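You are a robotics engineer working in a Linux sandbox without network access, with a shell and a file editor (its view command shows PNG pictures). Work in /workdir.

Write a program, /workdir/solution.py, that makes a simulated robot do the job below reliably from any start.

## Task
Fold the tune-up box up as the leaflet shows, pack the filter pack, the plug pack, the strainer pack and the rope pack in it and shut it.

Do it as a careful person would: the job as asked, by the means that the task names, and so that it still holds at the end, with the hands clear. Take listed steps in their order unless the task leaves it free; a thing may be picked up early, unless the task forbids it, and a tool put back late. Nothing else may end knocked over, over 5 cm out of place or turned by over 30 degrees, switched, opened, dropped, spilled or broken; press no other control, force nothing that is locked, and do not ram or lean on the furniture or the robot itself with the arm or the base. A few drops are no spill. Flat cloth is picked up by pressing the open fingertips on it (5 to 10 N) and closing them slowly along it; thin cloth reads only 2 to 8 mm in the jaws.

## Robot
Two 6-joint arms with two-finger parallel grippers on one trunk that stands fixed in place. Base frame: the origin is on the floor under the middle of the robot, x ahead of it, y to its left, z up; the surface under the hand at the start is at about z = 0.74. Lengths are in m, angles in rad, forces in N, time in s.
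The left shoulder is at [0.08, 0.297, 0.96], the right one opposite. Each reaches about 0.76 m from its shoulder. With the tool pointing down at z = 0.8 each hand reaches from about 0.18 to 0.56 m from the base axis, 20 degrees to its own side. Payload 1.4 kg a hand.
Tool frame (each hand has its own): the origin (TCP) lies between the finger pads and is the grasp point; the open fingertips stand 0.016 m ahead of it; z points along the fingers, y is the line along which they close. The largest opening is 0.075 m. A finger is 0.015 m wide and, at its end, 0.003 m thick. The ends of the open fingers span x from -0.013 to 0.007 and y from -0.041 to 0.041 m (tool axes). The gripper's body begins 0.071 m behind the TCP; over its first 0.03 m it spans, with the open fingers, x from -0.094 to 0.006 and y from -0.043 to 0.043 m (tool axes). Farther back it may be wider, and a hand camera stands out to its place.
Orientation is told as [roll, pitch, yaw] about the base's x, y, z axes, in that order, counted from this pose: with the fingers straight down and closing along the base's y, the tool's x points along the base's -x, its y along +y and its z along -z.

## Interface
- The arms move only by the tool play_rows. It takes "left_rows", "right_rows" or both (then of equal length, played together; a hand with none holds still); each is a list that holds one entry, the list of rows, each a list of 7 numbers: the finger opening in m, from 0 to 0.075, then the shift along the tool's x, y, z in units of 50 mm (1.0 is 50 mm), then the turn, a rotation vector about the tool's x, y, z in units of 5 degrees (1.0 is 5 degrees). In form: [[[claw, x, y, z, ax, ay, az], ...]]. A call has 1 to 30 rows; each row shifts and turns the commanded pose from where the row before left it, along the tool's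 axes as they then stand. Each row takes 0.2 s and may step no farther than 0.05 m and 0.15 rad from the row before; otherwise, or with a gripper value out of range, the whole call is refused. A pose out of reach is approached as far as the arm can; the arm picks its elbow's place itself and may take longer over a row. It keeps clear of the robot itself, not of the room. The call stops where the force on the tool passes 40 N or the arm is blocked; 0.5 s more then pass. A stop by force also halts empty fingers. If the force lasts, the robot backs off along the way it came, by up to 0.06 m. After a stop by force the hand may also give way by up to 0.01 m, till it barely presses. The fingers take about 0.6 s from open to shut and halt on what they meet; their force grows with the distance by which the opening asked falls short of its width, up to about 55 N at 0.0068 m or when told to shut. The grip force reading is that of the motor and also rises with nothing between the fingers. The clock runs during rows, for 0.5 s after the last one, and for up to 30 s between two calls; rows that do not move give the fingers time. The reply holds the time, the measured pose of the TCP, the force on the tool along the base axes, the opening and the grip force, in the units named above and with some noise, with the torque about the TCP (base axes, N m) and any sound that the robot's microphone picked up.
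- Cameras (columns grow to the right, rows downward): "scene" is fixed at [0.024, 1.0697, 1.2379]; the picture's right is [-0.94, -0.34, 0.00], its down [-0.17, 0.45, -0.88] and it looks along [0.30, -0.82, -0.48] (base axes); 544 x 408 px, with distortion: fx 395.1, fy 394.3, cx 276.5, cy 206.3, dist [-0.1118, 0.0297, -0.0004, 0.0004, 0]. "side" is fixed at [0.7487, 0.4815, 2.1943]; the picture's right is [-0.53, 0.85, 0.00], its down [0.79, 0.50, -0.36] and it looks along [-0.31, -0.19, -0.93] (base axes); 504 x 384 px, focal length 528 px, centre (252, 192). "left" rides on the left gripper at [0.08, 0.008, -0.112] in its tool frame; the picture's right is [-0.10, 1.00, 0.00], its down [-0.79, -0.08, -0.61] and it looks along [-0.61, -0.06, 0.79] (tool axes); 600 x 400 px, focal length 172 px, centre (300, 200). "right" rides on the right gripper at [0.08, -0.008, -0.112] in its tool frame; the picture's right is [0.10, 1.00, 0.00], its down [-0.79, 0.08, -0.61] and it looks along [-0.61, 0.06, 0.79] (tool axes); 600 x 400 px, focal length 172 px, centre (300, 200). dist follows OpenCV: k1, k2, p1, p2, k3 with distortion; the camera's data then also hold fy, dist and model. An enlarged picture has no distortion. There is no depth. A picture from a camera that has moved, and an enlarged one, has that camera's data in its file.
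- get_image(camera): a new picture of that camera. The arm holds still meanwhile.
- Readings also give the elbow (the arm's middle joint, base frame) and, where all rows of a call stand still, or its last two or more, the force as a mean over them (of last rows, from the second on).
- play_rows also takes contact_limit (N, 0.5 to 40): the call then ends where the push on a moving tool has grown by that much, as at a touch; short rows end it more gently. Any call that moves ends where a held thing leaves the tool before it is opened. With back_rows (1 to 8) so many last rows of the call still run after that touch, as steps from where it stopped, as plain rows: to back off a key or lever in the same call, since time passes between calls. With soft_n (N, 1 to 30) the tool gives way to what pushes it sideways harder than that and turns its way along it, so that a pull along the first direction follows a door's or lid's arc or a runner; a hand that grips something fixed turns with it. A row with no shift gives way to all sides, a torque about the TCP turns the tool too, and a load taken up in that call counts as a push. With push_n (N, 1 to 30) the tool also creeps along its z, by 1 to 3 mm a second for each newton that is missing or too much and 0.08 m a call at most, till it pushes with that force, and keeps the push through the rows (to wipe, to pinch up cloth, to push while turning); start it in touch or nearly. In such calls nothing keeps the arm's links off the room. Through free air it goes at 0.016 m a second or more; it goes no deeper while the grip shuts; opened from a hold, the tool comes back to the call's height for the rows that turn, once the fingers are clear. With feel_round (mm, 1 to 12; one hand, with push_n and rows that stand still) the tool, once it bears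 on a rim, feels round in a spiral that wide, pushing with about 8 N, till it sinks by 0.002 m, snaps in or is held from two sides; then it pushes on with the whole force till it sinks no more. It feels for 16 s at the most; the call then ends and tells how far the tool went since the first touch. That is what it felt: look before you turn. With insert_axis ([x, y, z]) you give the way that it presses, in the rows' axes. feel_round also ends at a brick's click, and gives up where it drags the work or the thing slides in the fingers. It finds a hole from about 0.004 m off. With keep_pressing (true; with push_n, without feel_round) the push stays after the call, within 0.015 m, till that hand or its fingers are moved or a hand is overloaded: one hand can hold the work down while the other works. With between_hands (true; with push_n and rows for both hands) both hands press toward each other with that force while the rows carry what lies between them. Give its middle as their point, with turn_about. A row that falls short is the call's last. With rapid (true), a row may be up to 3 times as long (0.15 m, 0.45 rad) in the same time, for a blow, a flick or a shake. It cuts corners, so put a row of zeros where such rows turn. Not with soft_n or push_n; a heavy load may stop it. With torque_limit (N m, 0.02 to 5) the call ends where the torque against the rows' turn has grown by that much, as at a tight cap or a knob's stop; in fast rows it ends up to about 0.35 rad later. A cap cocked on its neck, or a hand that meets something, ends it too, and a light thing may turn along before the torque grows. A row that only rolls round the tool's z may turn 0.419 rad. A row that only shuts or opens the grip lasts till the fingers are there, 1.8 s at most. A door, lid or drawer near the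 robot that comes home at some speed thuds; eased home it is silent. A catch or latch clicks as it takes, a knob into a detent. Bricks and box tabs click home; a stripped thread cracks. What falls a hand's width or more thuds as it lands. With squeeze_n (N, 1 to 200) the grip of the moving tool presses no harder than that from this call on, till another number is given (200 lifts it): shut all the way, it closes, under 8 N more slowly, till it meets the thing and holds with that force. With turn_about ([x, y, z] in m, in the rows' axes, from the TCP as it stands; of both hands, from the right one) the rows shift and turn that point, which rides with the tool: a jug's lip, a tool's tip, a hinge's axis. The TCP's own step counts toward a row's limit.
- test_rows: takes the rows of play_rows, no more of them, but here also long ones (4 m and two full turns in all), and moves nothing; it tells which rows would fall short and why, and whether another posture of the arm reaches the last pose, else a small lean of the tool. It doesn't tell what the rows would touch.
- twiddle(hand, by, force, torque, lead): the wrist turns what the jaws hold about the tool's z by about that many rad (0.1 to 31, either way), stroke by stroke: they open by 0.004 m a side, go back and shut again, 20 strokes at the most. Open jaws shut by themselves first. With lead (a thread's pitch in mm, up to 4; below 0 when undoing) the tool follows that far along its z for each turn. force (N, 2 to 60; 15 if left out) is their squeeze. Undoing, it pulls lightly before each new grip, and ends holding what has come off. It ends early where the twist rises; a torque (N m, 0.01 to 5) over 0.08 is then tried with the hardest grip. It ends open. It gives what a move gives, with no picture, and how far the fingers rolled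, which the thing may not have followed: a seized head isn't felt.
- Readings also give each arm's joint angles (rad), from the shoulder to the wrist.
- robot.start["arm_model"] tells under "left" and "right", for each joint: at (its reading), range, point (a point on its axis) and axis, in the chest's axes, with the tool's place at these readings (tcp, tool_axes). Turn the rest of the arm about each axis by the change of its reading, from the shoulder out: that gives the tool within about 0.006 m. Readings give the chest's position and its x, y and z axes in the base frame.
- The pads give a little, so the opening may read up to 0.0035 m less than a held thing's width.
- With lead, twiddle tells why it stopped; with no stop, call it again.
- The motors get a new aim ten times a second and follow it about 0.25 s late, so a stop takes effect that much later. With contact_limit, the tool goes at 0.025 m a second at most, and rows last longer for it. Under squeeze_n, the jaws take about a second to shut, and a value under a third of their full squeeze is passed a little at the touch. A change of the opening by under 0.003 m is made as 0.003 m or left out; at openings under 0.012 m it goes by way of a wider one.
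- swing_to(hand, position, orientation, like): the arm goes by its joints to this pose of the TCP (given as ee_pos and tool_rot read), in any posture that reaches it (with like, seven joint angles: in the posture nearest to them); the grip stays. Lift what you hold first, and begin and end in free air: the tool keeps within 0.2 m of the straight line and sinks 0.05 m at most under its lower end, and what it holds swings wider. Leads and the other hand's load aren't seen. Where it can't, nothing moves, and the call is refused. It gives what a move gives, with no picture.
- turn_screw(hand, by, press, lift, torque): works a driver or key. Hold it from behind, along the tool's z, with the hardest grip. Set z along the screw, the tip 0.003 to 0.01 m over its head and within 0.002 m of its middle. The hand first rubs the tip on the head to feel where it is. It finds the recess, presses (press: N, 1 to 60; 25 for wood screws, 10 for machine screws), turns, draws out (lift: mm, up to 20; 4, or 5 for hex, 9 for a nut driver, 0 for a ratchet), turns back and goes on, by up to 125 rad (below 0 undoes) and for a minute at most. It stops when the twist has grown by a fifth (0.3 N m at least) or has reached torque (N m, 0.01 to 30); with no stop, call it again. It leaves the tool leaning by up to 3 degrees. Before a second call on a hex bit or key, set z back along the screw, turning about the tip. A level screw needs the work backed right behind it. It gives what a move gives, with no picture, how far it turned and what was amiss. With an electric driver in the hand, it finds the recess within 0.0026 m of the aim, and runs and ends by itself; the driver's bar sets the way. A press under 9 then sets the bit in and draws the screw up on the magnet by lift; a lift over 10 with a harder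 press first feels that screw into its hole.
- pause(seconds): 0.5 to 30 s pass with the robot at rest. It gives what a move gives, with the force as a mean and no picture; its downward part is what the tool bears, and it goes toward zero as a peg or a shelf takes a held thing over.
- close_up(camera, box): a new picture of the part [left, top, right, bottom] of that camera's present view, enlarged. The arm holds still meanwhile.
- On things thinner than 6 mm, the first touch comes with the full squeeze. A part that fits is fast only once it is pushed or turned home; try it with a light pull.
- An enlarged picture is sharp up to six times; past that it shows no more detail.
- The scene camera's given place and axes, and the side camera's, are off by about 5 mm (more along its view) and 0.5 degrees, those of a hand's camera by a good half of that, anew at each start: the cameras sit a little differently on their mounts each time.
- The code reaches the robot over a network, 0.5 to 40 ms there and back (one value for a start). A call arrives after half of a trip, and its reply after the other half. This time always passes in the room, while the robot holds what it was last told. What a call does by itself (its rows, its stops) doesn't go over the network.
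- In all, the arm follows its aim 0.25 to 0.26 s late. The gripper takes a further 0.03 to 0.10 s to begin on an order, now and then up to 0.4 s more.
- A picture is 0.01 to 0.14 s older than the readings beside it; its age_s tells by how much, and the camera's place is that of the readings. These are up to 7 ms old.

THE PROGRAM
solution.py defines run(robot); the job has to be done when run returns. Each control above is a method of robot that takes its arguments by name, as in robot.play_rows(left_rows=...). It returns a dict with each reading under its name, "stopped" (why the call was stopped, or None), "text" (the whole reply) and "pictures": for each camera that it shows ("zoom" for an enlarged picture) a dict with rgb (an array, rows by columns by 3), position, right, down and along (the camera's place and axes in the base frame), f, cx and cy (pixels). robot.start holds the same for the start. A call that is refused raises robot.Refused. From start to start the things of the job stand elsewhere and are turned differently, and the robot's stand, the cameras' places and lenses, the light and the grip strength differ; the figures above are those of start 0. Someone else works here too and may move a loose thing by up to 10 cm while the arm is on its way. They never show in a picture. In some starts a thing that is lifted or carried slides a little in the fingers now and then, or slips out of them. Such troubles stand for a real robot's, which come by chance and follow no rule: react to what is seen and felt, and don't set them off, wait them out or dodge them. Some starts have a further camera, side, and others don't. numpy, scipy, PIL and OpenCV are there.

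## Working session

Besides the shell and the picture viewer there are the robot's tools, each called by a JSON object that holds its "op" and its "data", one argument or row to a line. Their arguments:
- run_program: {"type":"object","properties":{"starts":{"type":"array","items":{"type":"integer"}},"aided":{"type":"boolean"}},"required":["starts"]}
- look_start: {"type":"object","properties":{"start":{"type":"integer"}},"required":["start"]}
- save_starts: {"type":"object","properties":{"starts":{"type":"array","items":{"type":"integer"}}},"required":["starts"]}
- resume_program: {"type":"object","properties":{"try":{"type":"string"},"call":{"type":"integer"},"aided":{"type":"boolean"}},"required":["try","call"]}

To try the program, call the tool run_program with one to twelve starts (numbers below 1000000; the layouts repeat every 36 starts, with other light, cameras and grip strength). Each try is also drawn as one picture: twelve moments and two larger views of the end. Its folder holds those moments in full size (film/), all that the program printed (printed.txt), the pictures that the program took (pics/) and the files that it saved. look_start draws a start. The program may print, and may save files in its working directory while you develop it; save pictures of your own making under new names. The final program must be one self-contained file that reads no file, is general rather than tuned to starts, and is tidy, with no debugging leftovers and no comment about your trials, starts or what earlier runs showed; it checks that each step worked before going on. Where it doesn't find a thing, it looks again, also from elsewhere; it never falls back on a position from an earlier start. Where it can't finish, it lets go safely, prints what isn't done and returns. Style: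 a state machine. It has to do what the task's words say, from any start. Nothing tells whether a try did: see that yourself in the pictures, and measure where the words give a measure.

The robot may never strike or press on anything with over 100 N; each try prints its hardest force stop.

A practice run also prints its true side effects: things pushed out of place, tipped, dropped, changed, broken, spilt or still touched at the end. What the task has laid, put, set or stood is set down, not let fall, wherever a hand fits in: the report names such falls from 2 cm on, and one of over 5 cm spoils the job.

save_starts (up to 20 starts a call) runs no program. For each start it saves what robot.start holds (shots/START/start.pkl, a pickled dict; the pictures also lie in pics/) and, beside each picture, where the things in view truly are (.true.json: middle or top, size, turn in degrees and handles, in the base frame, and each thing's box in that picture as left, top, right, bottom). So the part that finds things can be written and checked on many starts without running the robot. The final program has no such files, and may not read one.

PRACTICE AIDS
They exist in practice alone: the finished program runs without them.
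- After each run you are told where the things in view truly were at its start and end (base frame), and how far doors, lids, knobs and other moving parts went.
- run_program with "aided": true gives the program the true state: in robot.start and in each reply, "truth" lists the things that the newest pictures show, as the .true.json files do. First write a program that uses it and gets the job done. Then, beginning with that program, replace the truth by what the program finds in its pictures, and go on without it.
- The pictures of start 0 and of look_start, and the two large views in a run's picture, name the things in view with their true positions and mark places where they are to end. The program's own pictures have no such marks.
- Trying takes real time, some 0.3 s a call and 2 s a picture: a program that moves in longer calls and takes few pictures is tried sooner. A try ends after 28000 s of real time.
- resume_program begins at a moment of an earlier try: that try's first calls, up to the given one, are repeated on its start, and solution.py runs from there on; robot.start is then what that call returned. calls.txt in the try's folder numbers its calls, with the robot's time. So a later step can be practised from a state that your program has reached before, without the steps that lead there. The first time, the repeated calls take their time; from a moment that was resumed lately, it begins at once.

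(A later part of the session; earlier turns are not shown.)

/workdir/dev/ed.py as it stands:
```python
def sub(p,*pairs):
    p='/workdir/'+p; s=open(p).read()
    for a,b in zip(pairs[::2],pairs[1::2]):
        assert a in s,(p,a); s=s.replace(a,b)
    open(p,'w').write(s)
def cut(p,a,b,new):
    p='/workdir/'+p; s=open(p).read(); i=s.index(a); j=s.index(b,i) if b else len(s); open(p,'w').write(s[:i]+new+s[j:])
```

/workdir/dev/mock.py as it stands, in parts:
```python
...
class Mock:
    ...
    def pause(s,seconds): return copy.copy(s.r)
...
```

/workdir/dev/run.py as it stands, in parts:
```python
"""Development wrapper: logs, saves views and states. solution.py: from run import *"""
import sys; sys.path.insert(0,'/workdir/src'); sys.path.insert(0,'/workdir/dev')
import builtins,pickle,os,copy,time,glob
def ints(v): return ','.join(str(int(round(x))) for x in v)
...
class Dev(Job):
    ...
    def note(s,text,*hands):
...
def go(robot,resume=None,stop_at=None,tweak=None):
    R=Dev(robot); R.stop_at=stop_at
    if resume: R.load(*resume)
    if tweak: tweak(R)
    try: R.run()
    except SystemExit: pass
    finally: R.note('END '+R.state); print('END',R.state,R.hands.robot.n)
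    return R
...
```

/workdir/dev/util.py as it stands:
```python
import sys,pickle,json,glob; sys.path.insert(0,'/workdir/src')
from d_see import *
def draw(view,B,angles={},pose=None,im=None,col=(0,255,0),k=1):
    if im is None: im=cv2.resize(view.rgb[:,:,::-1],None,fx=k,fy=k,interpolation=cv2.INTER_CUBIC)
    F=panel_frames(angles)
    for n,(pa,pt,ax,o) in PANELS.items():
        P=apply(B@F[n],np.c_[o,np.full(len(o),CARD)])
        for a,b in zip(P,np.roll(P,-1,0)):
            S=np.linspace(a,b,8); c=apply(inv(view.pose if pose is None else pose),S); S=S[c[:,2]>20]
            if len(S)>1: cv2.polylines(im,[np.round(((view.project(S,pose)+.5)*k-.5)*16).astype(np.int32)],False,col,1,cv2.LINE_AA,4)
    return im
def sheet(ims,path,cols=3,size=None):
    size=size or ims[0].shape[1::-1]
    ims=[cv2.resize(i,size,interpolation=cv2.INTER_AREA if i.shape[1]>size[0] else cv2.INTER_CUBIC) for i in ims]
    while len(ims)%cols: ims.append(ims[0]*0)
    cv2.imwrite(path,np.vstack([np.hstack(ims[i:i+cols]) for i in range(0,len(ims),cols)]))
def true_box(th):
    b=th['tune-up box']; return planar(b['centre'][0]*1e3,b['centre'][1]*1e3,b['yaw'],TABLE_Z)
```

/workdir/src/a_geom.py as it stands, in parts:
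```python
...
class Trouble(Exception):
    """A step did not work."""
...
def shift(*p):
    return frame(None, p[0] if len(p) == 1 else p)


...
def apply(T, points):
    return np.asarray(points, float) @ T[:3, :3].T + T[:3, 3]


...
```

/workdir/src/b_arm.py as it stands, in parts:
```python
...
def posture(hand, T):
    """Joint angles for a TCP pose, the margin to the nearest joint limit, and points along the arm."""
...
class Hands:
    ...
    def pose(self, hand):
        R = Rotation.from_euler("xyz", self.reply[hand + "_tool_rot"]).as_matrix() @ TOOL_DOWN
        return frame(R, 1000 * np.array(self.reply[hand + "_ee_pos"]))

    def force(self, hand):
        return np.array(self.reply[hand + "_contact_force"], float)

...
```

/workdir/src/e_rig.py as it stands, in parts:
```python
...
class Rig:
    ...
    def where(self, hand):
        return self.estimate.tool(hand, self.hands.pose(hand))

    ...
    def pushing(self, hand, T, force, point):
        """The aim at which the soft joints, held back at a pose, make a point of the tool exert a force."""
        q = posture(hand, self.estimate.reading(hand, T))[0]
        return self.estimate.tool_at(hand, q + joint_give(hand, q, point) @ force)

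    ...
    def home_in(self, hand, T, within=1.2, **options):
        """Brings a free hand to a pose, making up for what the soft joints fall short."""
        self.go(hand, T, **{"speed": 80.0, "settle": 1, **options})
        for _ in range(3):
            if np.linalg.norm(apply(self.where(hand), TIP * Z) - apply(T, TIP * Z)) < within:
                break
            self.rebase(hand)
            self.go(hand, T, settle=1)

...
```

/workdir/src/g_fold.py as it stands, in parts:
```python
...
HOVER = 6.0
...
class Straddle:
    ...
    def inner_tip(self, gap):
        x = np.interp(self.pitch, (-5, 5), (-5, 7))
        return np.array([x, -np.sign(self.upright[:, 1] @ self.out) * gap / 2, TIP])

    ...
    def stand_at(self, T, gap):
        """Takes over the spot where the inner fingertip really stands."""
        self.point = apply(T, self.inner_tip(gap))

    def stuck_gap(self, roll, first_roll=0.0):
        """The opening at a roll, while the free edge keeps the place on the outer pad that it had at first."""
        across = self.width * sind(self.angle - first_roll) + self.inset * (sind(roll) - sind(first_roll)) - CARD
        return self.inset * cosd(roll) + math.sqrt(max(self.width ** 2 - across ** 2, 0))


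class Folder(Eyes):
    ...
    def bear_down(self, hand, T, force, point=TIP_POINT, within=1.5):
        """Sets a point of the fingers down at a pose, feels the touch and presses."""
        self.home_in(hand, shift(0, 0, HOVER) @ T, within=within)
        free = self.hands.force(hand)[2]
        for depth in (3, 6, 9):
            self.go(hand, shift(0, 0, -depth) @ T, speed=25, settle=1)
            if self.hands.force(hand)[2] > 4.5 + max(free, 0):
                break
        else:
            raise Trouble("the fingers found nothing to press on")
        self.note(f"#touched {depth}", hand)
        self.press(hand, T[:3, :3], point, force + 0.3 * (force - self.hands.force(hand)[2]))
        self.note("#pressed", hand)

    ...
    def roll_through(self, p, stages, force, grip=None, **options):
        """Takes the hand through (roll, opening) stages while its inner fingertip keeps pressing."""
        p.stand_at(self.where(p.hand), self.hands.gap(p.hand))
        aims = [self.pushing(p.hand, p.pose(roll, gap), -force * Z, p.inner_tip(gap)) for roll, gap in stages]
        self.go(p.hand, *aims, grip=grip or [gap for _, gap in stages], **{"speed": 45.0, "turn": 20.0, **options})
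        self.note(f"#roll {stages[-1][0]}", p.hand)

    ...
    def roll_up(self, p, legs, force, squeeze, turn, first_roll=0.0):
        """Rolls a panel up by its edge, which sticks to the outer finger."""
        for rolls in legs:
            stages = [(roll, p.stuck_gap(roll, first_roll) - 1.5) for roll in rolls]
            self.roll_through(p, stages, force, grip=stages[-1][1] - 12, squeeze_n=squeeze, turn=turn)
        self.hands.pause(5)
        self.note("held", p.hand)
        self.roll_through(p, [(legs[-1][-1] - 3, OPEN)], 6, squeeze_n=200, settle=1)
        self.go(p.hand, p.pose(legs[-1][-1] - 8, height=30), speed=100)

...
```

View /workdir/view/a.png

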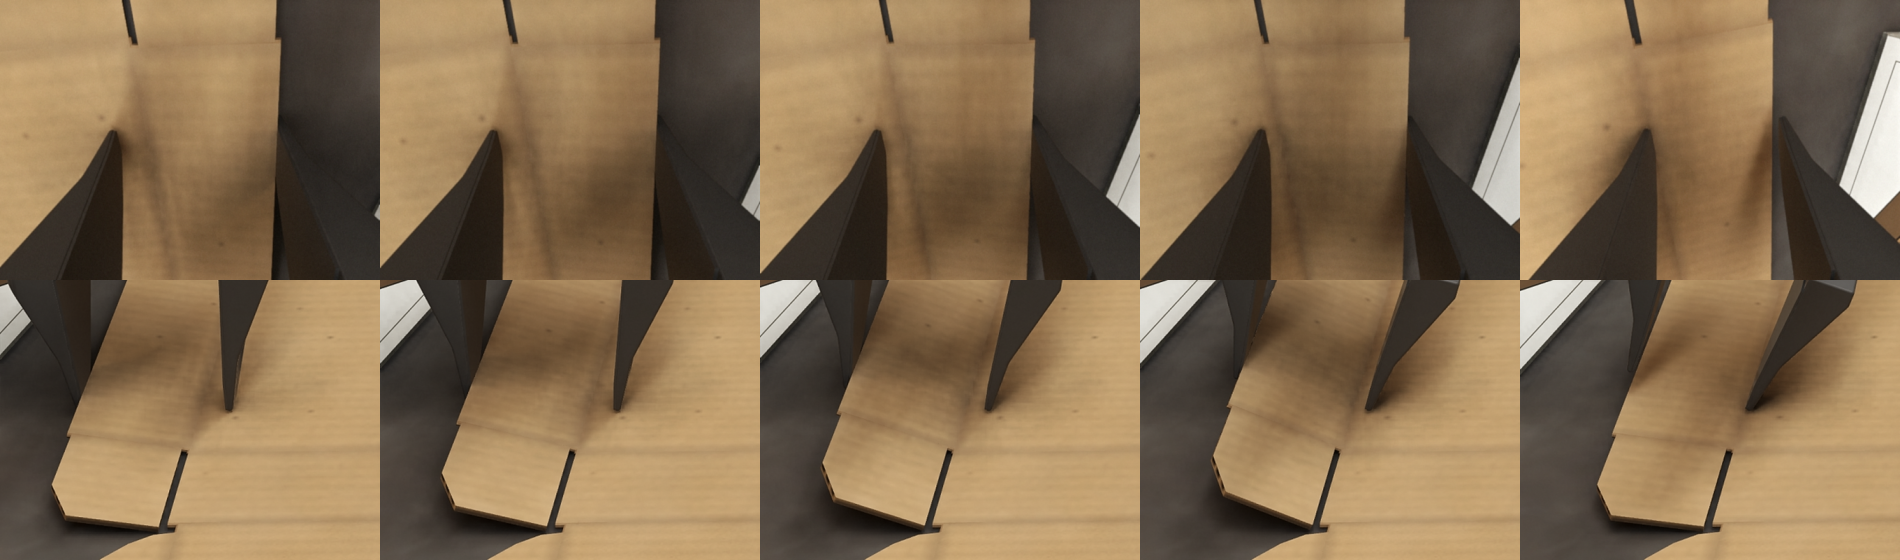

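```bash
cd /workdir; python3 - <<'E'
import sys; sys.path.insert(0,'/workdir/dev')
from ed import *
cut('src/g_fold.py',"        for rolls in legs:\n            stages","        self.hands.pause(5)\n        self.note(\"held\"",'''        for now, rolls in zip((first_roll, *(leg[-1] for leg in legs)), legs):
            crept = p.stuck_gap(now, first_roll) - 1.5 - self.hands.gap(p.hand)
            p.inset = np.clip(p.inset - crept, 0, p.inset)
            stages = [(roll, p.stuck_gap(roll, first_roll) - 1.5) for roll in rolls]
            self.roll_through(p, stages, force, grip=p.width - 10, squeeze_n=squeeze, turn=turn)
''')
cut('src/g_fold.py',"        self.home_in(hand, shift(0, 0, HOVER) @ T, within=within)\n        free","        else:\n            raise Trouble(\"the fingers found",'''        self.home_in(hand, shift(0, 0, HOVER + 4) @ T, within=within)
        free = np.clip(self.hands.force(hand)[2], 0, 4)
        for depth in (-3, 0, 3, 6, 9):
            self.go(hand, shift(0, 0, -depth) @ T, speed=25, settle=1)
            if self.hands.force(hand)[2] > 4.5 + free:
                break
''')
sub('src/e_rig.py',"            if np.linalg.norm(apply(self.where(hand), TIP * Z) - apply(T, TIP * Z)) < within:\n","            short = apply(self.where(hand), TIP * Z) - apply(T, TIP * Z)\n            if np.linalg.norm(short) < within or np.linalg.norm(self.hands.force(hand)) > 12:\n")
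E
cat > solution.py <<'E'
import sys; sys.path.insert(0,'/workdir/dev')
from run import *
def run(robot): go(robot,resume=('095_start0',114))
E
cat > dev/lg.sh <<'E'
#!/bin/bash
# lg.sh run [from] [to]: condensed log
grep -v 'sight \|best \|  \. \| fit .* \(0\.[89]\|1\.0\)\| p[0-9]* \| v[0-9]* at [-0-9,]* *\( ERR[-0-9, ]*\)\?$' /workdir/runs/$1*/log.txt | awk -F'[][]' -v a=${2:-0} -v b=${3:-99999} '$2>=a && $2<=b' | sed 's/ ERR [-0-9,]*//' | cut -c1-${W:-150}
E
chmod +x dev/lg.sh
```

```text
(no output)
```

{"op": "resume_program", "data": {
  "try": "095_start0",
  "call": 114,
  "aided": true
}}

```text
start 0: the program ran to its end; ended at 759 s after 411 calls; force stops 1, the hardest at 40 N; side effects: none; picture: runs/099_start0/film.png
truly, at the start (base frame, m): tune-up box middle [0.415, 0.329, 0.741], turned 22.0 degrees; filter pack middle [0.283, -0.048, 0.753], turned -109.0 degrees; tune-up box inside top [0.414, 0.331, 0.743], turned 22.0 degrees; plug pack middle [0.28, 0.083, 0.752], turned 173.0 degrees; strainer pack middle [0.492, 0.034, 0.754], turned -161.0 degrees; rope pack middle [0.626, -0.037, 0.752], turned -42.0 degrees; tune-up box left side middle [0.301, 0.283, 0.741], turned to 0.0 degrees (shut 90.0, open 0.0); tune-up box left front ear middle [0.343, 0.179, 0.741], turned to -0.0 degrees (shut 90.0, open 0.0); tune-up box left back ear middle [0.259, 0.387, 0.741], turned to 0.0 degrees (shut 90.0, open 0.0); tune-up box front wall middle [0.458, 0.224, 0.741], turned to -0.0 degrees (shut 90.0, open 0.0); tune-up box back wall middle [0.372, 0.434, 0.741], turned to -0.0 degrees (shut 90.0, open 0.0); tune-up box wall top middle [0.469, 0.197, 0.741], turned to -0.0 degrees (shut 90.0, open 0.0); tune-up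 box inner wall middle [0.48, 0.17, 0.741], turned to -0.0 degrees (shut 90.0, open 0.0); tune-up box left lid wing middle [0.226, 0.495, 0.741], turned to 0.0 degrees (shut 90.0, open 0.0); tune-up box right side middle [0.529, 0.376, 0.741], turned to 0.0 degrees (shut 90.0, open 0.0); tune-up box lid middle [0.332, 0.534, 0.741], turned to 0.0 degrees (shut 90.0, open 0.0)
truly, at the end (base frame, m): tune-up box middle [0.396, 0.332, 0.742], turned 21.0 degrees; filter pack middle [0.31, -0.379, 0.753], turned 179.0 degrees; tune-up box inside top [0.395, 0.334, 0.743], turned 21.0 degrees; plug pack middle [0.573, -0.405, 0.752], turned -2.0 degrees; strainer pack middle [0.45, -0.404, 0.754], turned 179.0 degrees; rope pack middle [0.53, -0.328, 0.752], turned -2.0 degrees; tune-up box left back ear middle [0.241, 0.393, 0.748], turned to 0.0 degrees (shut 90.0, open 0.0); tune-up box left side middle [0.282, 0.288, 0.748], turned to 13.9 degrees (shut 90.0, open 0.0); tune-up box back wall middle [0.355, 0.438, 0.742], turned to 0.0 degrees (shut 90.0, open 0.0); tune-up box left lid wing middle [0.209, 0.501, 0.742], turned to 0.0 degrees (shut 90.0, open 0.0); tune-up box lid middle [0.316, 0.539, 0.742], turned to -0.0 degrees (shut 90.0, open 0.0); tune-up box right back ear middle [0.449, 0.474, 0.768], turned to -0.6 degrees (shut 90.0, open 0.0); tune-up box right side middle [0.489, 0.369, 0.768], turned to 80.9 degrees (shut 90.0, open 0.0); tune-up box left front ear middle [0.322, 0.183, 0.748], turned to 0.0 degrees (shut 90.0, open 0.0); tune-up box front wall middle [0.437, 0.227, 0.742], turned to 0.0 degrees (shut 90.0, open 0.0); tune-up box lid flap middle [0.278, 0.635, 0.742], turned to 0.0 degrees (shut 90.0, open 0.0)
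truly, parts that move: tune-up box left side turns from 90 (shut) to 0 (open) degrees: 0 at the start, 0 to 30.3 on the way, 13.9 at the end; tune-up box left front ear turns from 90 (shut) to 0 (open) degrees: -0 at the start, -0 to -0 on the way, 0 at the end; tune-up box left back ear turns from 90 (shut) to 0 (open) degrees: 0 at the start, 0 to 0 on the way, 0 at the end; tune-up box front wall turns from 90 (shut) to 0 (open) degrees: -0 at the start, -0 to 0.2 on the way, 0 at the end; tune-up box back wall turns from 90 (shut) to 0 (open) degrees: -0 at the start, -0 to 0.1 on the way, 0 at the end; tune-up box wall top turns from 90 (shut) to 0 (open) degrees: -0 at the start, -0 to -0 on the way, -0 at the end; tune-up box inner wall turns from 90 (shut) to 0 (open) degrees: -0 at the start, -0 to -0 on the way, 0 at the end; tune-up box left lid wing turns from 90 (shut) to 0 (open) degrees: 0 at the start, 0 to 0 on the way, 0 at the end
raise_sides: the arm was stopped: stopped in row 4 (left hand): the force on the tool passed its limit at 40 N (the readings are from after the stop); the commanded pose is now the measured one
Not done: stopped at 'raise sides' (can't fold the near side).
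END raise_sides 525
```

```bash
cd /workdir; dev/lg.sh 099 114 330 | grep -v "touched\|pressed\|==" | cut -c1-110
```

```text
[123] 203s level 0.4 lever 33
[124] 204s level 0.8 lever 35
[125] 204s level 1.2 lever 37
[126] 205s level 1.6 lever 36
[127] 206s level 2.0 lever -29
[128] 212s shut | l 109,-1,-2 F=6,-1,21 g=69.4/16N
[129] 215s roll 12 {fS=20} | l 110,0,8 F=2,-1,21 g=62.4/8N
[130] 216s roll 26 {fS=4} | l 103,1,10 F=1,-1,17 g=42.4/0N
[131] 222s held | l 103,1,10 F=1,-1,17 g=42.4/0N
[132] 223s roll 23 | l 121,1,19 F=-3,1,8 g=74.6/0N
[136] 226s    v49 at 406,333,22 fS=4/4
[145] 236s level 0.4 lever 35
[146] 236s level 0.8 lever 36
[147] 237s level 1.2 lever 38
[148] 238s level 1.6 lever -27
[149] 244s shut | l 109,50,-2 F=4,-2,19 g=68.9/14N
[150] 247s roll 12 {fS=18} <moved -3,-1,0> | l 110,49,8 F=2,-1,18 g=59.8/4N
[151] 249s roll 26 {fS=7} | l 101,48,10 F=1,1,14 g=41.9/0N
[152] 254s held | l 100,49,10 F=1,0,14 g=41.9/0N
[153] 256s roll 23 | l 118,49,19 F=-3,0,5 g=74.9/0N
[157] 258s    v52 at 401,331,22 fS=8/7
[166] 268s roll 0.0 {fS=10} | l 113,0,1 F=2,-2,17 g=66.8/12N
[167] 270s roll 20 {fS=11} <moved -3,-1,-1> | l 107,1,10 F=0,-3,17 g=51.2/0N
[168] 271s roll 40 | l 97,2,15 F=-1,-2,16 g=44.2/0N
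[169] 277s held | l 97,2,15 F=-2,-3,16 g=44.2/0N
[170] 279s roll 37 | l 112,1,27 F=0,-1,9 g=74.6/0N
[174] 282s    v55 at 398,330,22 fS=12/11
[184] 292s roll 0.0 | l 114,0,1 F=3,-1,19 g=67.1/9N
[185] 294s roll 20 {fS=14} <moved -6,-2,0> | l 109,0,11 F=1,-2,16 g=51.2/0N
[186] 296s roll 40 | l 101,1,15 F=-4,-3,20 g=43.9/0N
[187] 301s held | l 101,1,15 F=-3,-2,20 g=43.9/0N
[188] 303s roll 37 | l 117,1,27 F=-3,-2,11 g=74.6/0N
[192] 306s    v58 at 392,328,21 fS=14/13
[202] 316s roll 0.0 | l 112,2,1 F=0,-1,18 g=67.1/8N
[203] 318s    !! stopped in row 4 (left hand): the force passed its limit at 40 N (the readings <moved -3,0,-1
[203] 318s RECOVER the arm was stopped: stopped in row 4 (left hand): the force on the tool passed its limit a
[210] 324s    v62 at 387,328,20 fS=13/14
[224] 338s roll 0.0 | l 115,1,1 F=2,-2,18 g=64.2/5N
[225] 340s roll 20 {fS=26} <moved -6,-1,0> | l 111,1,11 F=3,-1,14 g=52.0/0N
[226] 342s roll 40 {fS=44} | l 104,2,17 F=-6,-3,26 g=47.8/12N
[227] 347s held | l 104,2,17 F=-5,-2,24 g=47.8/11N
[228] 349s roll 37 {fS=20} | l 118,2,27 F=-3,-3,10 g=74.6/0N
[232] 352s    v69 at 377,326,19 fS=20/20
[240] 361s roll 0.0 | l 113,1,1 F=-1,-1,16 g=64.7/7N
[241] 362s roll 20 {fS=44} <moved -3,0,0> | l 108,1,11 F=1,0,13 g=53.6/4N
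[242] 364s roll 40 {fS=61} <moved -3,-1,0> | l 102,1,17 F=2,-2,13 g=47.1/6N
[243] 370s held | l 102,1,17 F=1,0,13 g=47.1/7N
[244] 371s roll 37 {fS=33} | l 117,1,27 F=0,-2,9 g=74.1/0N
[248] 374s    v72 at 370,324,19 fS=33/33
[257] 384s roll 0.0 {fS=42} | l 106,1,1 F=-1,-1,18 g=58.5/4N
[258] 386s roll 20 {fS=76} | l 97,2,9 F=-3,-2,23 g=44.7/2N
[259] 388s roll 40 {fS=79} <moved -8,-1,0> | l 93,4,15 F=-3,-3,20 g=42.4/0N
[260] 393s held | l 93,4,15 F=-3,-3,19 g=42.4/0N
[261] 395s roll 37 {fS=45} | l 110,3,27 F=-4,-2,12 g=74.6/0N
[265] 398s    v75 at 361,324,18 fS=45/45
[273] 408s roll 18 {fS=83} | l 89,2,9 F=1,-1,19 g=46.0/0N
[274] 409s roll 35.0 {fS=112} | l 79,3,11 F=-3,0,21 g=30.4/0N
[275] 410s roll 35.0 {fS=124} | l 75,3,8 F=0,-2,14 g=18.2/0N
[276] 420s held <moved -5,-1,0> | l 74,3,6 F=1,-2,13 g=12.0/1N
[277] 423s roll 12 {fS=73} | l 106,3,11 F=-3,0,12 g=67.6/0N
[280] 424s    v78 at 354,322,18 fS=73/73
[290] 435s roll 18 {fS=98} | l 75,0,10 F=0,-2,19 g=48.6/0N
[291] 437s roll 35.0 {fS=116} | l 67,1,15 F=-3,-1,20 g=41.9/0N
[292] 438s roll 35.0 {fS=135} | l 61,1,10 F=1,-2,13 g=26.0/3N
[293] 449s held {fS=139 fFE=-6 fBE=-6} | l 63,0,11 F=3,-1,10 g=12.7/5N
[294] 452s roll 12 {fS=82 fFE=-1 fBE=-1} <moved -2,0,0> | l 90,-1,11 F=-2,0,2 g=67.9/0N
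[297] 453s    v81 at 352,321,18 fS=82/82
[304] 462s level 0.4 lever 44
[305] 463s level 0.8 lever 40
[306] 464s level 1.2 lever 36
[307] 465s level 1.6 lever 41
[308] 466s level 2.0 lever 41
[309] 467s level 2.4 lever 23
[310] 468s level 2.8 lever -35
[311] 470s shut | l -118,-51,4 F=-3,-2,13 g=59.0/6N
[314] 472s    v84 at 354,324,18 nS=2/1
[321] 479s level 0.4 lever 44
[322] 480s level 0.8 lever 37
[323] 481s level 1.2 lever 39
[324] 482s level 1.6 lever 37
[325] 483s level 2.0 lever 39
[326] 484s level 2.4 lever -29
[327] 487s shut {nS=2} | l -119,-47,4 F=-3,-3,14 g=60.8/10N
[330] 488s    v87 at 358,326,18 nS=2/1
```

```bash
cd /workdir; dev/lg.sh 099 330 530 | grep -v "touched\|pressed\|==\|level\|held\|roll 37\|roll 23" | cut -c1-110; cat > solution.py <<'E'
import sys; sys.path.insert(0,'/workdir/dev')
from run import *
def tw(R):
    def roll_up(p,legs,force,squeeze,turn,first_roll=0.0):
        flat=p.angle<FLAT
        R.note(f'pitch {p.pitch} side {p.side} angle {p.angle:.1f} inset {p.inset:.1f} q {ints(posture(p.hand,R.hands.pose(p.hand))[0])}')
        p.stand_at(R.where(p.hand),R.hands.gap(p.hand))
        for roll,S in ((0,12),(5,14),(10,16),(15,16),(20,16),(26,16))+(() if flat else ((33,16),(40,16))):
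            gap=min(R.hands.gap(p.hand),p.stuck_gap(roll,first_roll)-1.5)
            R.go(p.hand,R.pushing(p.hand,p.pose(roll,gap),-force*Z-7*p.out,p.inner_tip(gap)),grip=p.width-10,squeeze_n=S,speed=45,turn=14)
            R.note(f'roll {roll} model {p.stuck_gap(roll,first_roll)-1.5:.1f}',p.hand)
        R.hands.pause(5); R.note('held',p.hand)
        R.roll_through(p, [(roll - 3, OPEN)], 6, squeeze_n=200, settle=1)
        R.go(p.hand, p.pose(roll - 8, height=30), speed=100)
    R.roll_up=roll_up
def run(robot): go(robot,resume=('095_start0',114),tweak=tw,stop_at=lambda R:R.hands.robot.n>175)
E
```

```text
[330] 488s    v87 at 358,326,18 nS=2/1
[343] 506s shut | l -117,-50,3 F=-5,-2,17 g=66.0/16N
[344] 508s roll 12 {nS=19} | l -117,-50,10 F=-2,-2,20 g=63.7/12N
[345] 509s roll 26 {nS=9} | l -112,-50,15 F=0,0,15 g=51.0/0N
[351] 519s    v90 at 357,326,18 nS=9/9
[359] 528s roll 0.0 | l -118,-49,5 F=-1,-3,14 g=69.2/7N
[360] 529s roll 20 | l -113,-49,14 F=2,0,10 g=58.5/0N
[361] 530s roll 40 | l -103,-50,18 F=-1,0,11 g=44.7/0N
[367] 540s    v93 at 358,326,18 nS=10/10
[375] 549s roll 0.0 | l -117,-49,3 F=-3,-3,23 g=70.2/7N
[376] 551s roll 20 <moved 2,-1,0> | l -110,-51,12 F=0,0,16 g=46.0/0N
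[377] 552s roll 40 | l -104,-51,17 F=0,0,16 g=42.4/0N
[383] 562s    v96 at 358,326,18 nS=10/10
[391] 571s roll 0.0 | l -118,-48,3 F=-2,-3,23 g=70.2/7N
[392] 573s roll 20 | l -109,-49,12 F=3,-1,15 g=47.3/0N
[393] 574s roll 40 | l -102,-50,18 F=0,0,17 g=43.4/0N
[399] 584s    v99 at 358,326,18 nS=10/10
[407] 593s roll 0.0 <moved -2,0,0> | l -117,-48,4 F=-2,-3,20 g=70.2/8N
[408] 594s roll 20 {nS=30} <moved 3,1,1> | l -113,-48,14 F=-1,-3,15 g=61.6/2N
[409] 596s roll 40 {nS=12} | l -103,-49,18 F=-2,-1,13 g=43.7/0N
[415] 606s    v102 at 361,327,19 nS=12/12
[422] 614s roll 0.0 | l -116,-50,4 F=-3,-1,22 g=70.5/8N
[423] 615s roll 20 <moved 2,1,0> | l -110,-51,14 F=3,-2,15 g=55.6/0N
[424] 617s roll 40 | l -100,-51,18 F=-3,0,12 g=41.9/0N
[430] 627s    v105 at 361,327,19 nS=12/12
[437] 635s roll 0.0 | l -117,0,4 F=-3,-3,22 g=70.2/8N
[438] 636s roll 20 {nS=29} <moved 2,1,0> | l -113,-1,15 F=-2,0,12 g=60.8/2N
[439] 638s roll 40 {nS=12} | l -103,-2,19 F=-3,1,10 g=43.7/0N
[445] 648s    v108 at 365,329,19 nS=12/12
[452] 655s roll 0.0 | l -119,1,5 F=-1,0,15 g=67.1/7N
[453] 657s roll 20 <moved 3,1,1> | l -115,-1,14 F=-2,1,11 g=47.8/0N
[454] 658s roll 40 | l -108,-1,19 F=-1,-2,14 g=44.2/0N
[460] 668s    v111 at 369,330,20 nS=12/12
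[468] 677s roll 0.0 | l -120,3,3 F=-3,-4,26 g=67.3/12N
[469] 679s roll 20 {nS=26} <moved 4,2,0> | l -117,1,14 F=-1,-4,18 g=52.8/1N
[470] 680s roll 40 {nS=11} | l -110,4,18 F=-3,0,11 g=42.9/0N
[476] 691s    v114 at 373,332,20 nS=11/11
[483] 699s roll 0.0 | l -119,1,4 F=0,-2,20 g=67.9/9N
[484] 700s roll 20 {nS=27} <moved 3,1,0> | l -115,0,14 F=-1,-1,17 g=58.5/1N
[485] 701s roll 40 {nS=13} | l -106,-1,19 F=-1,0,11 g=44.7/0N
[491] 711s    v117 at 377,333,20 nS=13/13
[498] 719s roll 0.0 | l -117,1,4 F=-2,-3,19 g=68.6/8N
[499] 721s roll 20 <moved 6,2,1> | l -114,-1,14 F=1,-2,14 g=55.4/0N
[500] 722s roll 40 | l -105,-1,19 F=-1,1,14 g=45.0/0N
[506] 732s    v120 at 381,335,21 nS=14/13
[513] 740s roll 0.0 | l -118,1,4 F=-2,-2,18 g=67.3/8N
[514] 741s roll 20 <moved 3,2,0> | l -115,0,14 F=-3,-1,14 g=54.9/0N
[515] 743s roll 40 | l -106,-1,18 F=-1,-1,14 g=44.7/0N
[521] 753s    v123 at 384,336,21 nS=14/14
[525] 759s END raise_sides
```

{"op": "resume_program", "data": {
  "try": "095_start0",
  "call": 114,
  "aided": true
}}

```text
start 0: the program ran to its end; ended at 294 s after 76 calls; force stops 0; side effects: none; picture: runs/100_start0/film.png
truly, at the start (base frame, m): tune-up box middle [0.415, 0.329, 0.741], turned 22.0 degrees; filter pack middle [0.283, -0.048, 0.753], turned -109.0 degrees; tune-up box inside top [0.414, 0.331, 0.743], turned 22.0 degrees; plug pack middle [0.28, 0.083, 0.752], turned 173.0 degrees; strainer pack middle [0.492, 0.034, 0.754], turned -161.0 degrees; rope pack middle [0.626, -0.037, 0.752], turned -42.0 degrees; tune-up box left side middle [0.301, 0.283, 0.741], turned to 0.0 degrees (shut 90.0, open 0.0); tune-up box left front ear middle [0.343, 0.179, 0.741], turned to -0.0 degrees (shut 90.0, open 0.0); tune-up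 box left back ear middle [0.259, 0.387, 0.741], turned to 0.0 degrees (shut 90.0, open 0.0); tune-up box front wall middle [0.458, 0.224, 0.741], turned to -0.0 degrees (shut 90.0, open 0.0); tune-up box back wall middle [0.372, 0.434, 0.741], turned to -0.0 degrees (shut 90.0, open 0.0); tune-up box wall top middle [0.469, 0.197, 0.741], turned to -0.0 degrees (shut 90.0, open 0.0); tune-up box inner wall middle [0.48, 0.17, 0.741], turned to -0.0 degrees (shut 90.0, open 0.0); tune-up box left lid wing middle [0.226, 0.495, 0.741], turned to 0.0 degrees (shut 90.0, open 0.0); tune-up box right side middle [0.529, 0.376, 0.741], turned to 0.0 degrees (shut 90.0, open 0.0); tune-up box lid middle [0.332, 0.534, 0.741], turned to 0.0 degrees (shut 90.0, open 0.0)
truly, at the end (base frame, m): tune-up box middle [0.381, 0.319, 0.742], turned 22.0 degrees; filter pack middle [0.31, -0.379, 0.753], turned 179.0 degrees; tune-up box inside top [0.38, 0.32, 0.743], turned 22.0 degrees; plug pack middle [0.573, -0.405, 0.752], turned -2.0 degrees; strainer pack middle [0.45, -0.404, 0.754], turned 179.0 degrees; rope pack middle [0.53, -0.328, 0.752], turned -2.0 degrees; tune-up box right side middle [0.494, 0.365, 0.745], turned to 7.9 degrees (shut 90.0, open 0.0); tune-up box right back ear middle [0.452, 0.469, 0.745], turned to 0.0 degrees (shut 90.0, open 0.0); tune-up box right front ear middle [0.537, 0.261, 0.745], turned to 0.0 degrees (shut 90.0, open 0.0); tune-up box back wall middle [0.338, 0.424, 0.742], turned to -0.0 degrees (shut 90.0, open 0.0); tune-up box front wall middle [0.423, 0.214, 0.742], turned to 0.0 degrees (shut 90.0, open 0.0); tune-up box wall top middle [0.435, 0.186, 0.742], turned to 0.0 degrees (shut 90.0, open 0.0); box folding leaflet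 middle [0.717, 0.275, 0.873], turned -80.0 degrees; tune-up box inner wall middle [0.446, 0.159, 0.742], turned to 0.0 degrees (shut 90.0, open 0.0); tune-up box right lid wing middle [0.4, 0.569, 0.742], turned to 0.1 degrees (shut 90.0, open 0.0); tune-up box left side middle [0.267, 0.272, 0.742], turned to 0.0 degrees (shut 90.0, open 0.0)
truly, parts that move: tune-up box left side turns from 90 (shut) to 0 (open) degrees: 0 at the start, 0 to 0 on the way, 0 at the end; tune-up box left front ear turns from 90 (shut) to 0 (open) degrees: -0 at the start, -0 to -0 on the way, -0 at the end; tune-up box left back ear turns from 90 (shut) to 0 (open) degrees: 0 at the start, 0 to 0.1 on the way, 0.1 at the end; tune-up box front wall turns from 90 (shut) to 0 (open) degrees: -0 at the start, -0 to 0.1 on the way, 0 at the end; tune-up box back wall turns from 90 (shut) to 0 (open) degrees: -0 at the start, -0 to -0 on the way, -0 at the end; tune-up box wall top turns from 90 (shut) to 0 (open) degrees: -0 at the start, -0 to -0 on the way, 0 at the end; tune-up box inner wall turns from 90 (shut) to 0 (open) degrees: -0 at the start, -0 to -0 on the way, 0 at the end; tune-up box left lid wing turns from 90 (shut) to 0 (open) degrees: 0 at the start, 0 to 0 on the way, 0 at the end
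END raise_sides 190
```

```bash
cd /workdir; dev/lg.sh 100 | grep -v "touched\|==\|level" | cut -c1-110
```

```text
[122] 202s pressed | l 112,2,-1 F=0,-1,21 g=74.9/0N
[128] 212s shut | l 110,1,-2 F=3,-1,21 g=68.6/14N
[128] 212s pitch 0 side -1 angle -0.0 inset 17.3 q -5,58,70,51,87,-70
[129] 214s roll 0 model 68.9 {fS=4} | l 108,0,0 F=10,-1,20 g=68.4/14N
[130] 214s roll 5 model 68.9 {fS=11} | l 107,1,3 F=8,-3,22 g=68.1/12N
[131] 216s roll 10 model 68.7 {fS=17} | l 105,2,5 F=7,-2,21 g=67.6/15N
[132] 217s roll 15 model 68.4 {fS=24} | l 103,1,7 F=7,-2,22 g=67.1/12N
[133] 218s roll 20 model 67.9 {fS=9} | l 97,3,7 F=3,-1,19 g=48.9/0N
[134] 220s roll 26 model 67.1 | l 93,2,8 F=6,-2,19 g=44.7/0N
[135] 225s held | l 92,2,8 F=5,-2,20 g=44.7/0N
[136] 227s roll 23 <moved -2,0,0> | l 112,1,18 F=-1,-1,11 g=74.6/0N
[140] 230s    v49 at 404,332,22 fS=9/9
[150] 240s pressed | l 117,50,1 F=3,-1,18 g=74.9/0N
[151] 241s roll 0.0 | l 113,50,1 F=2,0,20 g=67.1/8N
[151] 241s pitch 0 side -1 angle 8.7 inset 16.3 q -10,52,81,43,89,-75
[152] 243s roll 0 model 67.7 | l 108,52,-1 F=6,-2,17 g=66.8/8N
[153] 244s roll 5 model 67.5 {fS=15} | l 107,51,2 F=6,-1,20 g=66.3/14N
[154] 245s roll 10 model 67.1 {fS=22} | l 106,52,4 F=7,0,20 g=65.8/11N
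[155] 246s roll 15 model 66.6 | l 107,52,6 F=4,1,20 g=59.8/7N
[156] 247s roll 20 model 65.9 {fS=10} <moved -6,-3,0> | l 103,51,7 F=4,-1,15 g=44.5/0N
[157] 248s roll 26 model 64.9 | l 101,51,9 F=6,-1,15 g=44.2/0N
[158] 249s roll 33 model 63.5 | l 99,51,11 F=5,0,16 g=44.2/0N
[159] 250s roll 40 model 61.9 | l 95,52,13 F=7,-1,17 g=43.9/0N
[160] 256s held | l 95,52,13 F=4,1,17 g=43.9/0N
[161] 258s roll 37 | l 114,52,27 F=-5,-2,13 g=74.4/0N
[165] 262s    v52 at 394,329,23 fS=10/10
[175] 272s pressed | l 116,-1,2 F=3,-1,18 g=74.9/0N
[176] 273s roll 0.0 | l 113,-1,2 F=-1,0,16 g=67.6/8N
[176] 273s pitch 0 side -1 angle 10.0 inset 16.4 q -4,52,81,42,89,-68
[177] 274s roll 0 model 67.8 | l 108,0,0 F=8,-2,17 g=67.3/8N
[178] 275s roll 5 model 67.5 {fS=15} <moved -6,-2,0> | l 102,1,3 F=7,-1,17 g=64.2/13N
[179] 276s roll 10 model 67.1 {fS=22} | l 100,1,5 F=7,-1,19 g=63.7/10N
[180] 278s roll 15 model 66.5 {fS=17} <moved -8,-3,-1> | l 100,2,6 F=6,-1,16 g=49.4/15N
[181] 280s roll 20 model 65.8 {fS=8} <moved -4,-1,1> | l 92,3,7 F=5,-2,17 g=44.2/0N
[182] 281s roll 26 model 64.7 | l 91,4,9 F=4,-2,21 g=43.9/0N
[183] 282s roll 33 model 63.3 | l 89,5,11 F=1,-2,22 g=43.9/0N
[184] 283s roll 40 model 61.6 | l 87,5,13 F=1,-1,23 g=43.7/0N
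[185] 288s held | l 87,5,13 F=2,-1,21 g=43.7/0N
[186] 291s roll 37 | l 105,4,28 F=-2,-3,10 g=74.4/0N
[190] 294s    v55 at 371,322,22 fS=8/8
[190] 294s END raise_sides
```

```bash
cd /workdir; python3 - <<'E'
import sys; sys.path.insert(0,'/workdir/dev')
from ed import *
sub('solution.py',"for roll,S in ((0,12),(5,14),(10,16),(15,16),(20,16),(26,16))+(() if flat else ((33,16),(40,16))):","for roll,S,force in ((5,14,22),(10,15,29),(15,15,32),(20,15,32),(26,15,32))+(() if flat else ((33,15,30),(40,15,30))):","-7*p.out","-4*p.out")
E
```

```text
(no output)
```

{"op": "resume_program", "data": {
  "try": "095_start0",
  "call": 114,
  "aided": true
}}

```text
start 0: the program ran to its end; ended at 287 s after 66 calls; force stops 0; side effects: none; picture: runs/101_start0/film.png
truly, at the start (base frame, m): tune-up box middle [0.415, 0.329, 0.741], turned 22.0 degrees; filter pack middle [0.283, -0.048, 0.753], turned -109.0 degrees; tune-up box inside top [0.414, 0.331, 0.743], turned 22.0 degrees; plug pack middle [0.28, 0.083, 0.752], turned 173.0 degrees; strainer pack middle [0.492, 0.034, 0.754], turned -161.0 degrees; rope pack middle [0.626, -0.037, 0.752], turned -42.0 degrees; tune-up box left side middle [0.301, 0.283, 0.741], turned to 0.0 degrees (shut 90.0, open 0.0); tune-up box left front ear middle [0.343, 0.179, 0.741], turned to -0.0 degrees (shut 90.0, open 0.0); tune-up box left back ear middle [0.259, 0.387, 0.741], turned to 0.0 degrees (shut 90.0, open 0.0); tune-up box front wall middle [0.458, 0.224, 0.741], turned to -0.0 degrees (shut 90.0, open 0.0); tune-up box back wall middle [0.372, 0.434, 0.741], turned to -0.0 degrees (shut 90.0, open 0.0); tune-up box wall top middle [0.469, 0.197, 0.741], turned to -0.0 degrees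 (shut 90.0, open 0.0); tune-up box inner wall middle [0.48, 0.17, 0.741], turned to -0.0 degrees (shut 90.0, open 0.0); tune-up box left lid wing middle [0.226, 0.495, 0.741], turned to 0.0 degrees (shut 90.0, open 0.0); tune-up box right side middle [0.529, 0.376, 0.741], turned to 0.0 degrees (shut 90.0, open 0.0); tune-up box lid middle [0.332, 0.534, 0.741], turned to 0.0 degrees (shut 90.0, open 0.0)
truly, at the end (base frame, m): tune-up box middle [0.376, 0.316, 0.742], turned 21.0 degrees; filter pack middle [0.31, -0.379, 0.753], turned 179.0 degrees; tune-up box inside top [0.376, 0.318, 0.743], turned 21.0 degrees; plug pack middle [0.573, -0.405, 0.752], turned -2.0 degrees; strainer pack middle [0.45, -0.404, 0.754], turned 179.0 degrees; rope pack middle [0.53, -0.328, 0.752], turned -2.0 degrees; tune-up box right side middle [0.485, 0.359, 0.759], turned to 40.8 degrees (shut 90.0, open 0.0); tune-up box right back ear middle [0.444, 0.464, 0.759], turned to 0.0 degrees (shut 90.0, open 0.0); tune-up box right front ear middle [0.526, 0.254, 0.759], turned to -0.0 degrees (shut 90.0, open 0.0); tune-up box back wall middle [0.335, 0.422, 0.741], turned to -0.0 degrees (shut 90.0, open 0.0); tune-up box front wall middle [0.418, 0.211, 0.742], turned to 0.1 degrees (shut 90.0, open 0.0); tune-up box wall top middle [0.428, 0.183, 0.742], turned to -0.0 degrees (shut 90.0, open 0.0); tune-up box inner wall middle [0.439, 0.156, 0.742], turned to -0.0 degrees (shut 90.0, open 0.0); tune-up box right lid wing middle [0.399, 0.567, 0.742], turned to 0.0 degrees (shut 90.0, open 0.0); box folding leaflet middle [0.717, 0.275, 0.873], turned -80.0 degrees; tune-up box left side middle [0.261, 0.271, 0.742], turned to 0.5 degrees (shut 90.0, open 0.0)
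truly, parts that move: tune-up box left side turns from 90 (shut) to 0 (open) degrees: 0 at the start, 0 to 0.5 on the way, 0.5 at the end; tune-up box left front ear turns from 90 (shut) to 0 (open) degrees: -0 at the start, -0 to -0 on the way, -0 at the end; tune-up box left back ear turns from 90 (shut) to 0 (open) degrees: 0 at the start, 0 to 0 on the way, 0 at the end; tune-up box front wall turns from 90 (shut) to 0 (open) degrees: -0 at the start, -0 to 0.2 on the way, 0.1 at the end; tune-up box back wall turns from 90 (shut) to 0 (open) degrees: -0 at the start, -0 to 0.1 on the way, -0 at the end; tune-up box wall top turns from 90 (shut) to 0 (open) degrees: -0 at the start, -0 to -0 on the way, -0 at the end; tune-up box inner wall turns from 90 (shut) to 0 (open) degrees: -0 at the start, -0 to -0 on the way, -0 at the end; tune-up box left lid wing turns from 90 (shut) to 0 (open) degrees: 0 at the start, 0 to 0 on the way, 0 at the end
END raise_sides 180
```

```bash
cd /workdir; dev/lg.sh 101 | grep -v "touched\|==\|level" | cut -c1-110
```

```text
[122] 202s pressed | l 110,1,-2 F=2,-1,22 g=74.9/0N
[127] 212s shut | l 109,1,-2 F=3,0,20 g=69.7/12N
[127] 212s pitch 0 side -1 angle -0.0 inset 17.3 q -5,58,70,51,87,-70
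[128] 213s roll 5 model 68.9 {fS=12} | l 107,1,3 F=6,-2,24 g=69.2/10N
[129] 214s roll 10 model 68.7 {fS=18} | l 104,2,3 F=5,-1,27 g=68.6/14N
[130] 215s roll 15 model 68.4 {fS=25} | l 101,2,4 F=5,-2,27 g=67.9/10N
[131] 216s roll 20 model 67.9 {fS=31} | l 100,2,6 F=6,-1,27 g=66.3/9N
[132] 218s roll 26 model 67.1 {fS=13} | l 94,3,7 F=3,-3,25 g=45.0/0N
[133] 224s held | l 93,3,6 F=4,-1,24 g=42.4/0N
[134] 226s roll 23 | l 115,2,18 F=-3,-1,14 g=74.4/0N
[138] 229s    v49 at 404,332,22 fS=13/13
[145] 236s pressed | l 117,50,1 F=3,0,19 g=74.6/0N
[146] 237s roll 0.0 | l 113,52,1 F=3,-1,19 g=66.8/8N
[146] 237s pitch 0 side -1 angle 13.1 inset 16.9 q -11,52,81,43,89,-75
[147] 239s roll 5 model 67.5 {fS=20} | l 108,53,2 F=5,-3,21 g=66.0/14N
[148] 240s roll 10 model 67.0 {fS=26} | l 105,53,3 F=5,-1,27 g=65.5/10N
[149] 241s roll 15 model 66.3 {fS=33} | l 102,54,4 F=5,-2,27 g=64.5/13N
[150] 243s roll 20 model 65.5 {fS=36} <moved -2,-1,0> | l 102,53,5 F=5,-1,23 g=55.9/7N
[151] 244s roll 26 model 64.3 {fS=39} <moved -2,-1,0> | l 102,52,7 F=8,-1,22 g=49.4/14N
[152] 245s roll 33 model 62.6 {fS=47} | l 100,52,10 F=8,0,21 g=48.9/12N
[153] 246s roll 40 model 60.8 {fS=53} <moved -2,-1,0> | l 95,53,10 F=8,-2,20 g=48.9/10N
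[154] 251s held | l 94,53,9 F=5,0,22 g=48.6/10N
[155] 254s roll 37 {fS=28} | l 113,53,26 F=-7,-1,20 g=74.1/0N
[159] 258s    v52 at 394,329,23 fS=29/28
[166] 265s pressed | l 111,0,1 F=-2,-1,16 g=74.6/0N
[167] 266s roll 0.0 | l 109,0,2 F=-1,0,17 g=66.3/6N
[167] 266s pitch 0 side -1 angle 28.5 inset 20.8 q -4,52,82,42,89,-68
[168] 268s roll 5 model 66.6 {fS=36} <moved -3,-1,-1> | l 104,0,2 F=4,-3,21 g=56.2/5N
[169] 270s roll 10 model 65.4 {fS=44} <moved -4,-1,0> | l 102,0,3 F=6,-2,22 g=43.9/13N
[170] 271s roll 15 model 64.0 {fS=50} | l 99,-1,5 F=8,0,23 g=43.4/4N
[171] 272s roll 20 model 62.3 {fS=55} | l 98,-1,6 F=9,0,22 g=43.4/3N
[172] 273s    !! stopped in row 2 (left hand): the held te tool; the commanded pose is now the  {fS=62} | l 10
[172] 273s roll 26 model 60.1 | l 103,-1,15 F=0,-1,6 g=43.4/3N
[173] 276s roll 33 model 57.1 {fS=66} <moved -11,-5,0> | l 80,1,5 F=5,0,25 g=42.9/1N
[174] 277s roll 40 model 53.8 {fS=74} | l 77,1,7 F=9,-3,22 g=42.6/0N
[175] 282s held <moved -2,-1,0> | l 76,1,7 F=8,-1,24 g=42.6/0N
[176] 285s roll 37 {fS=41} | l 96,0,26 F=0,-3,14 g=74.1/0N
[180] 287s    v55 at 366,320,22 fS=41/41
[180] 287s END raise_sides
```

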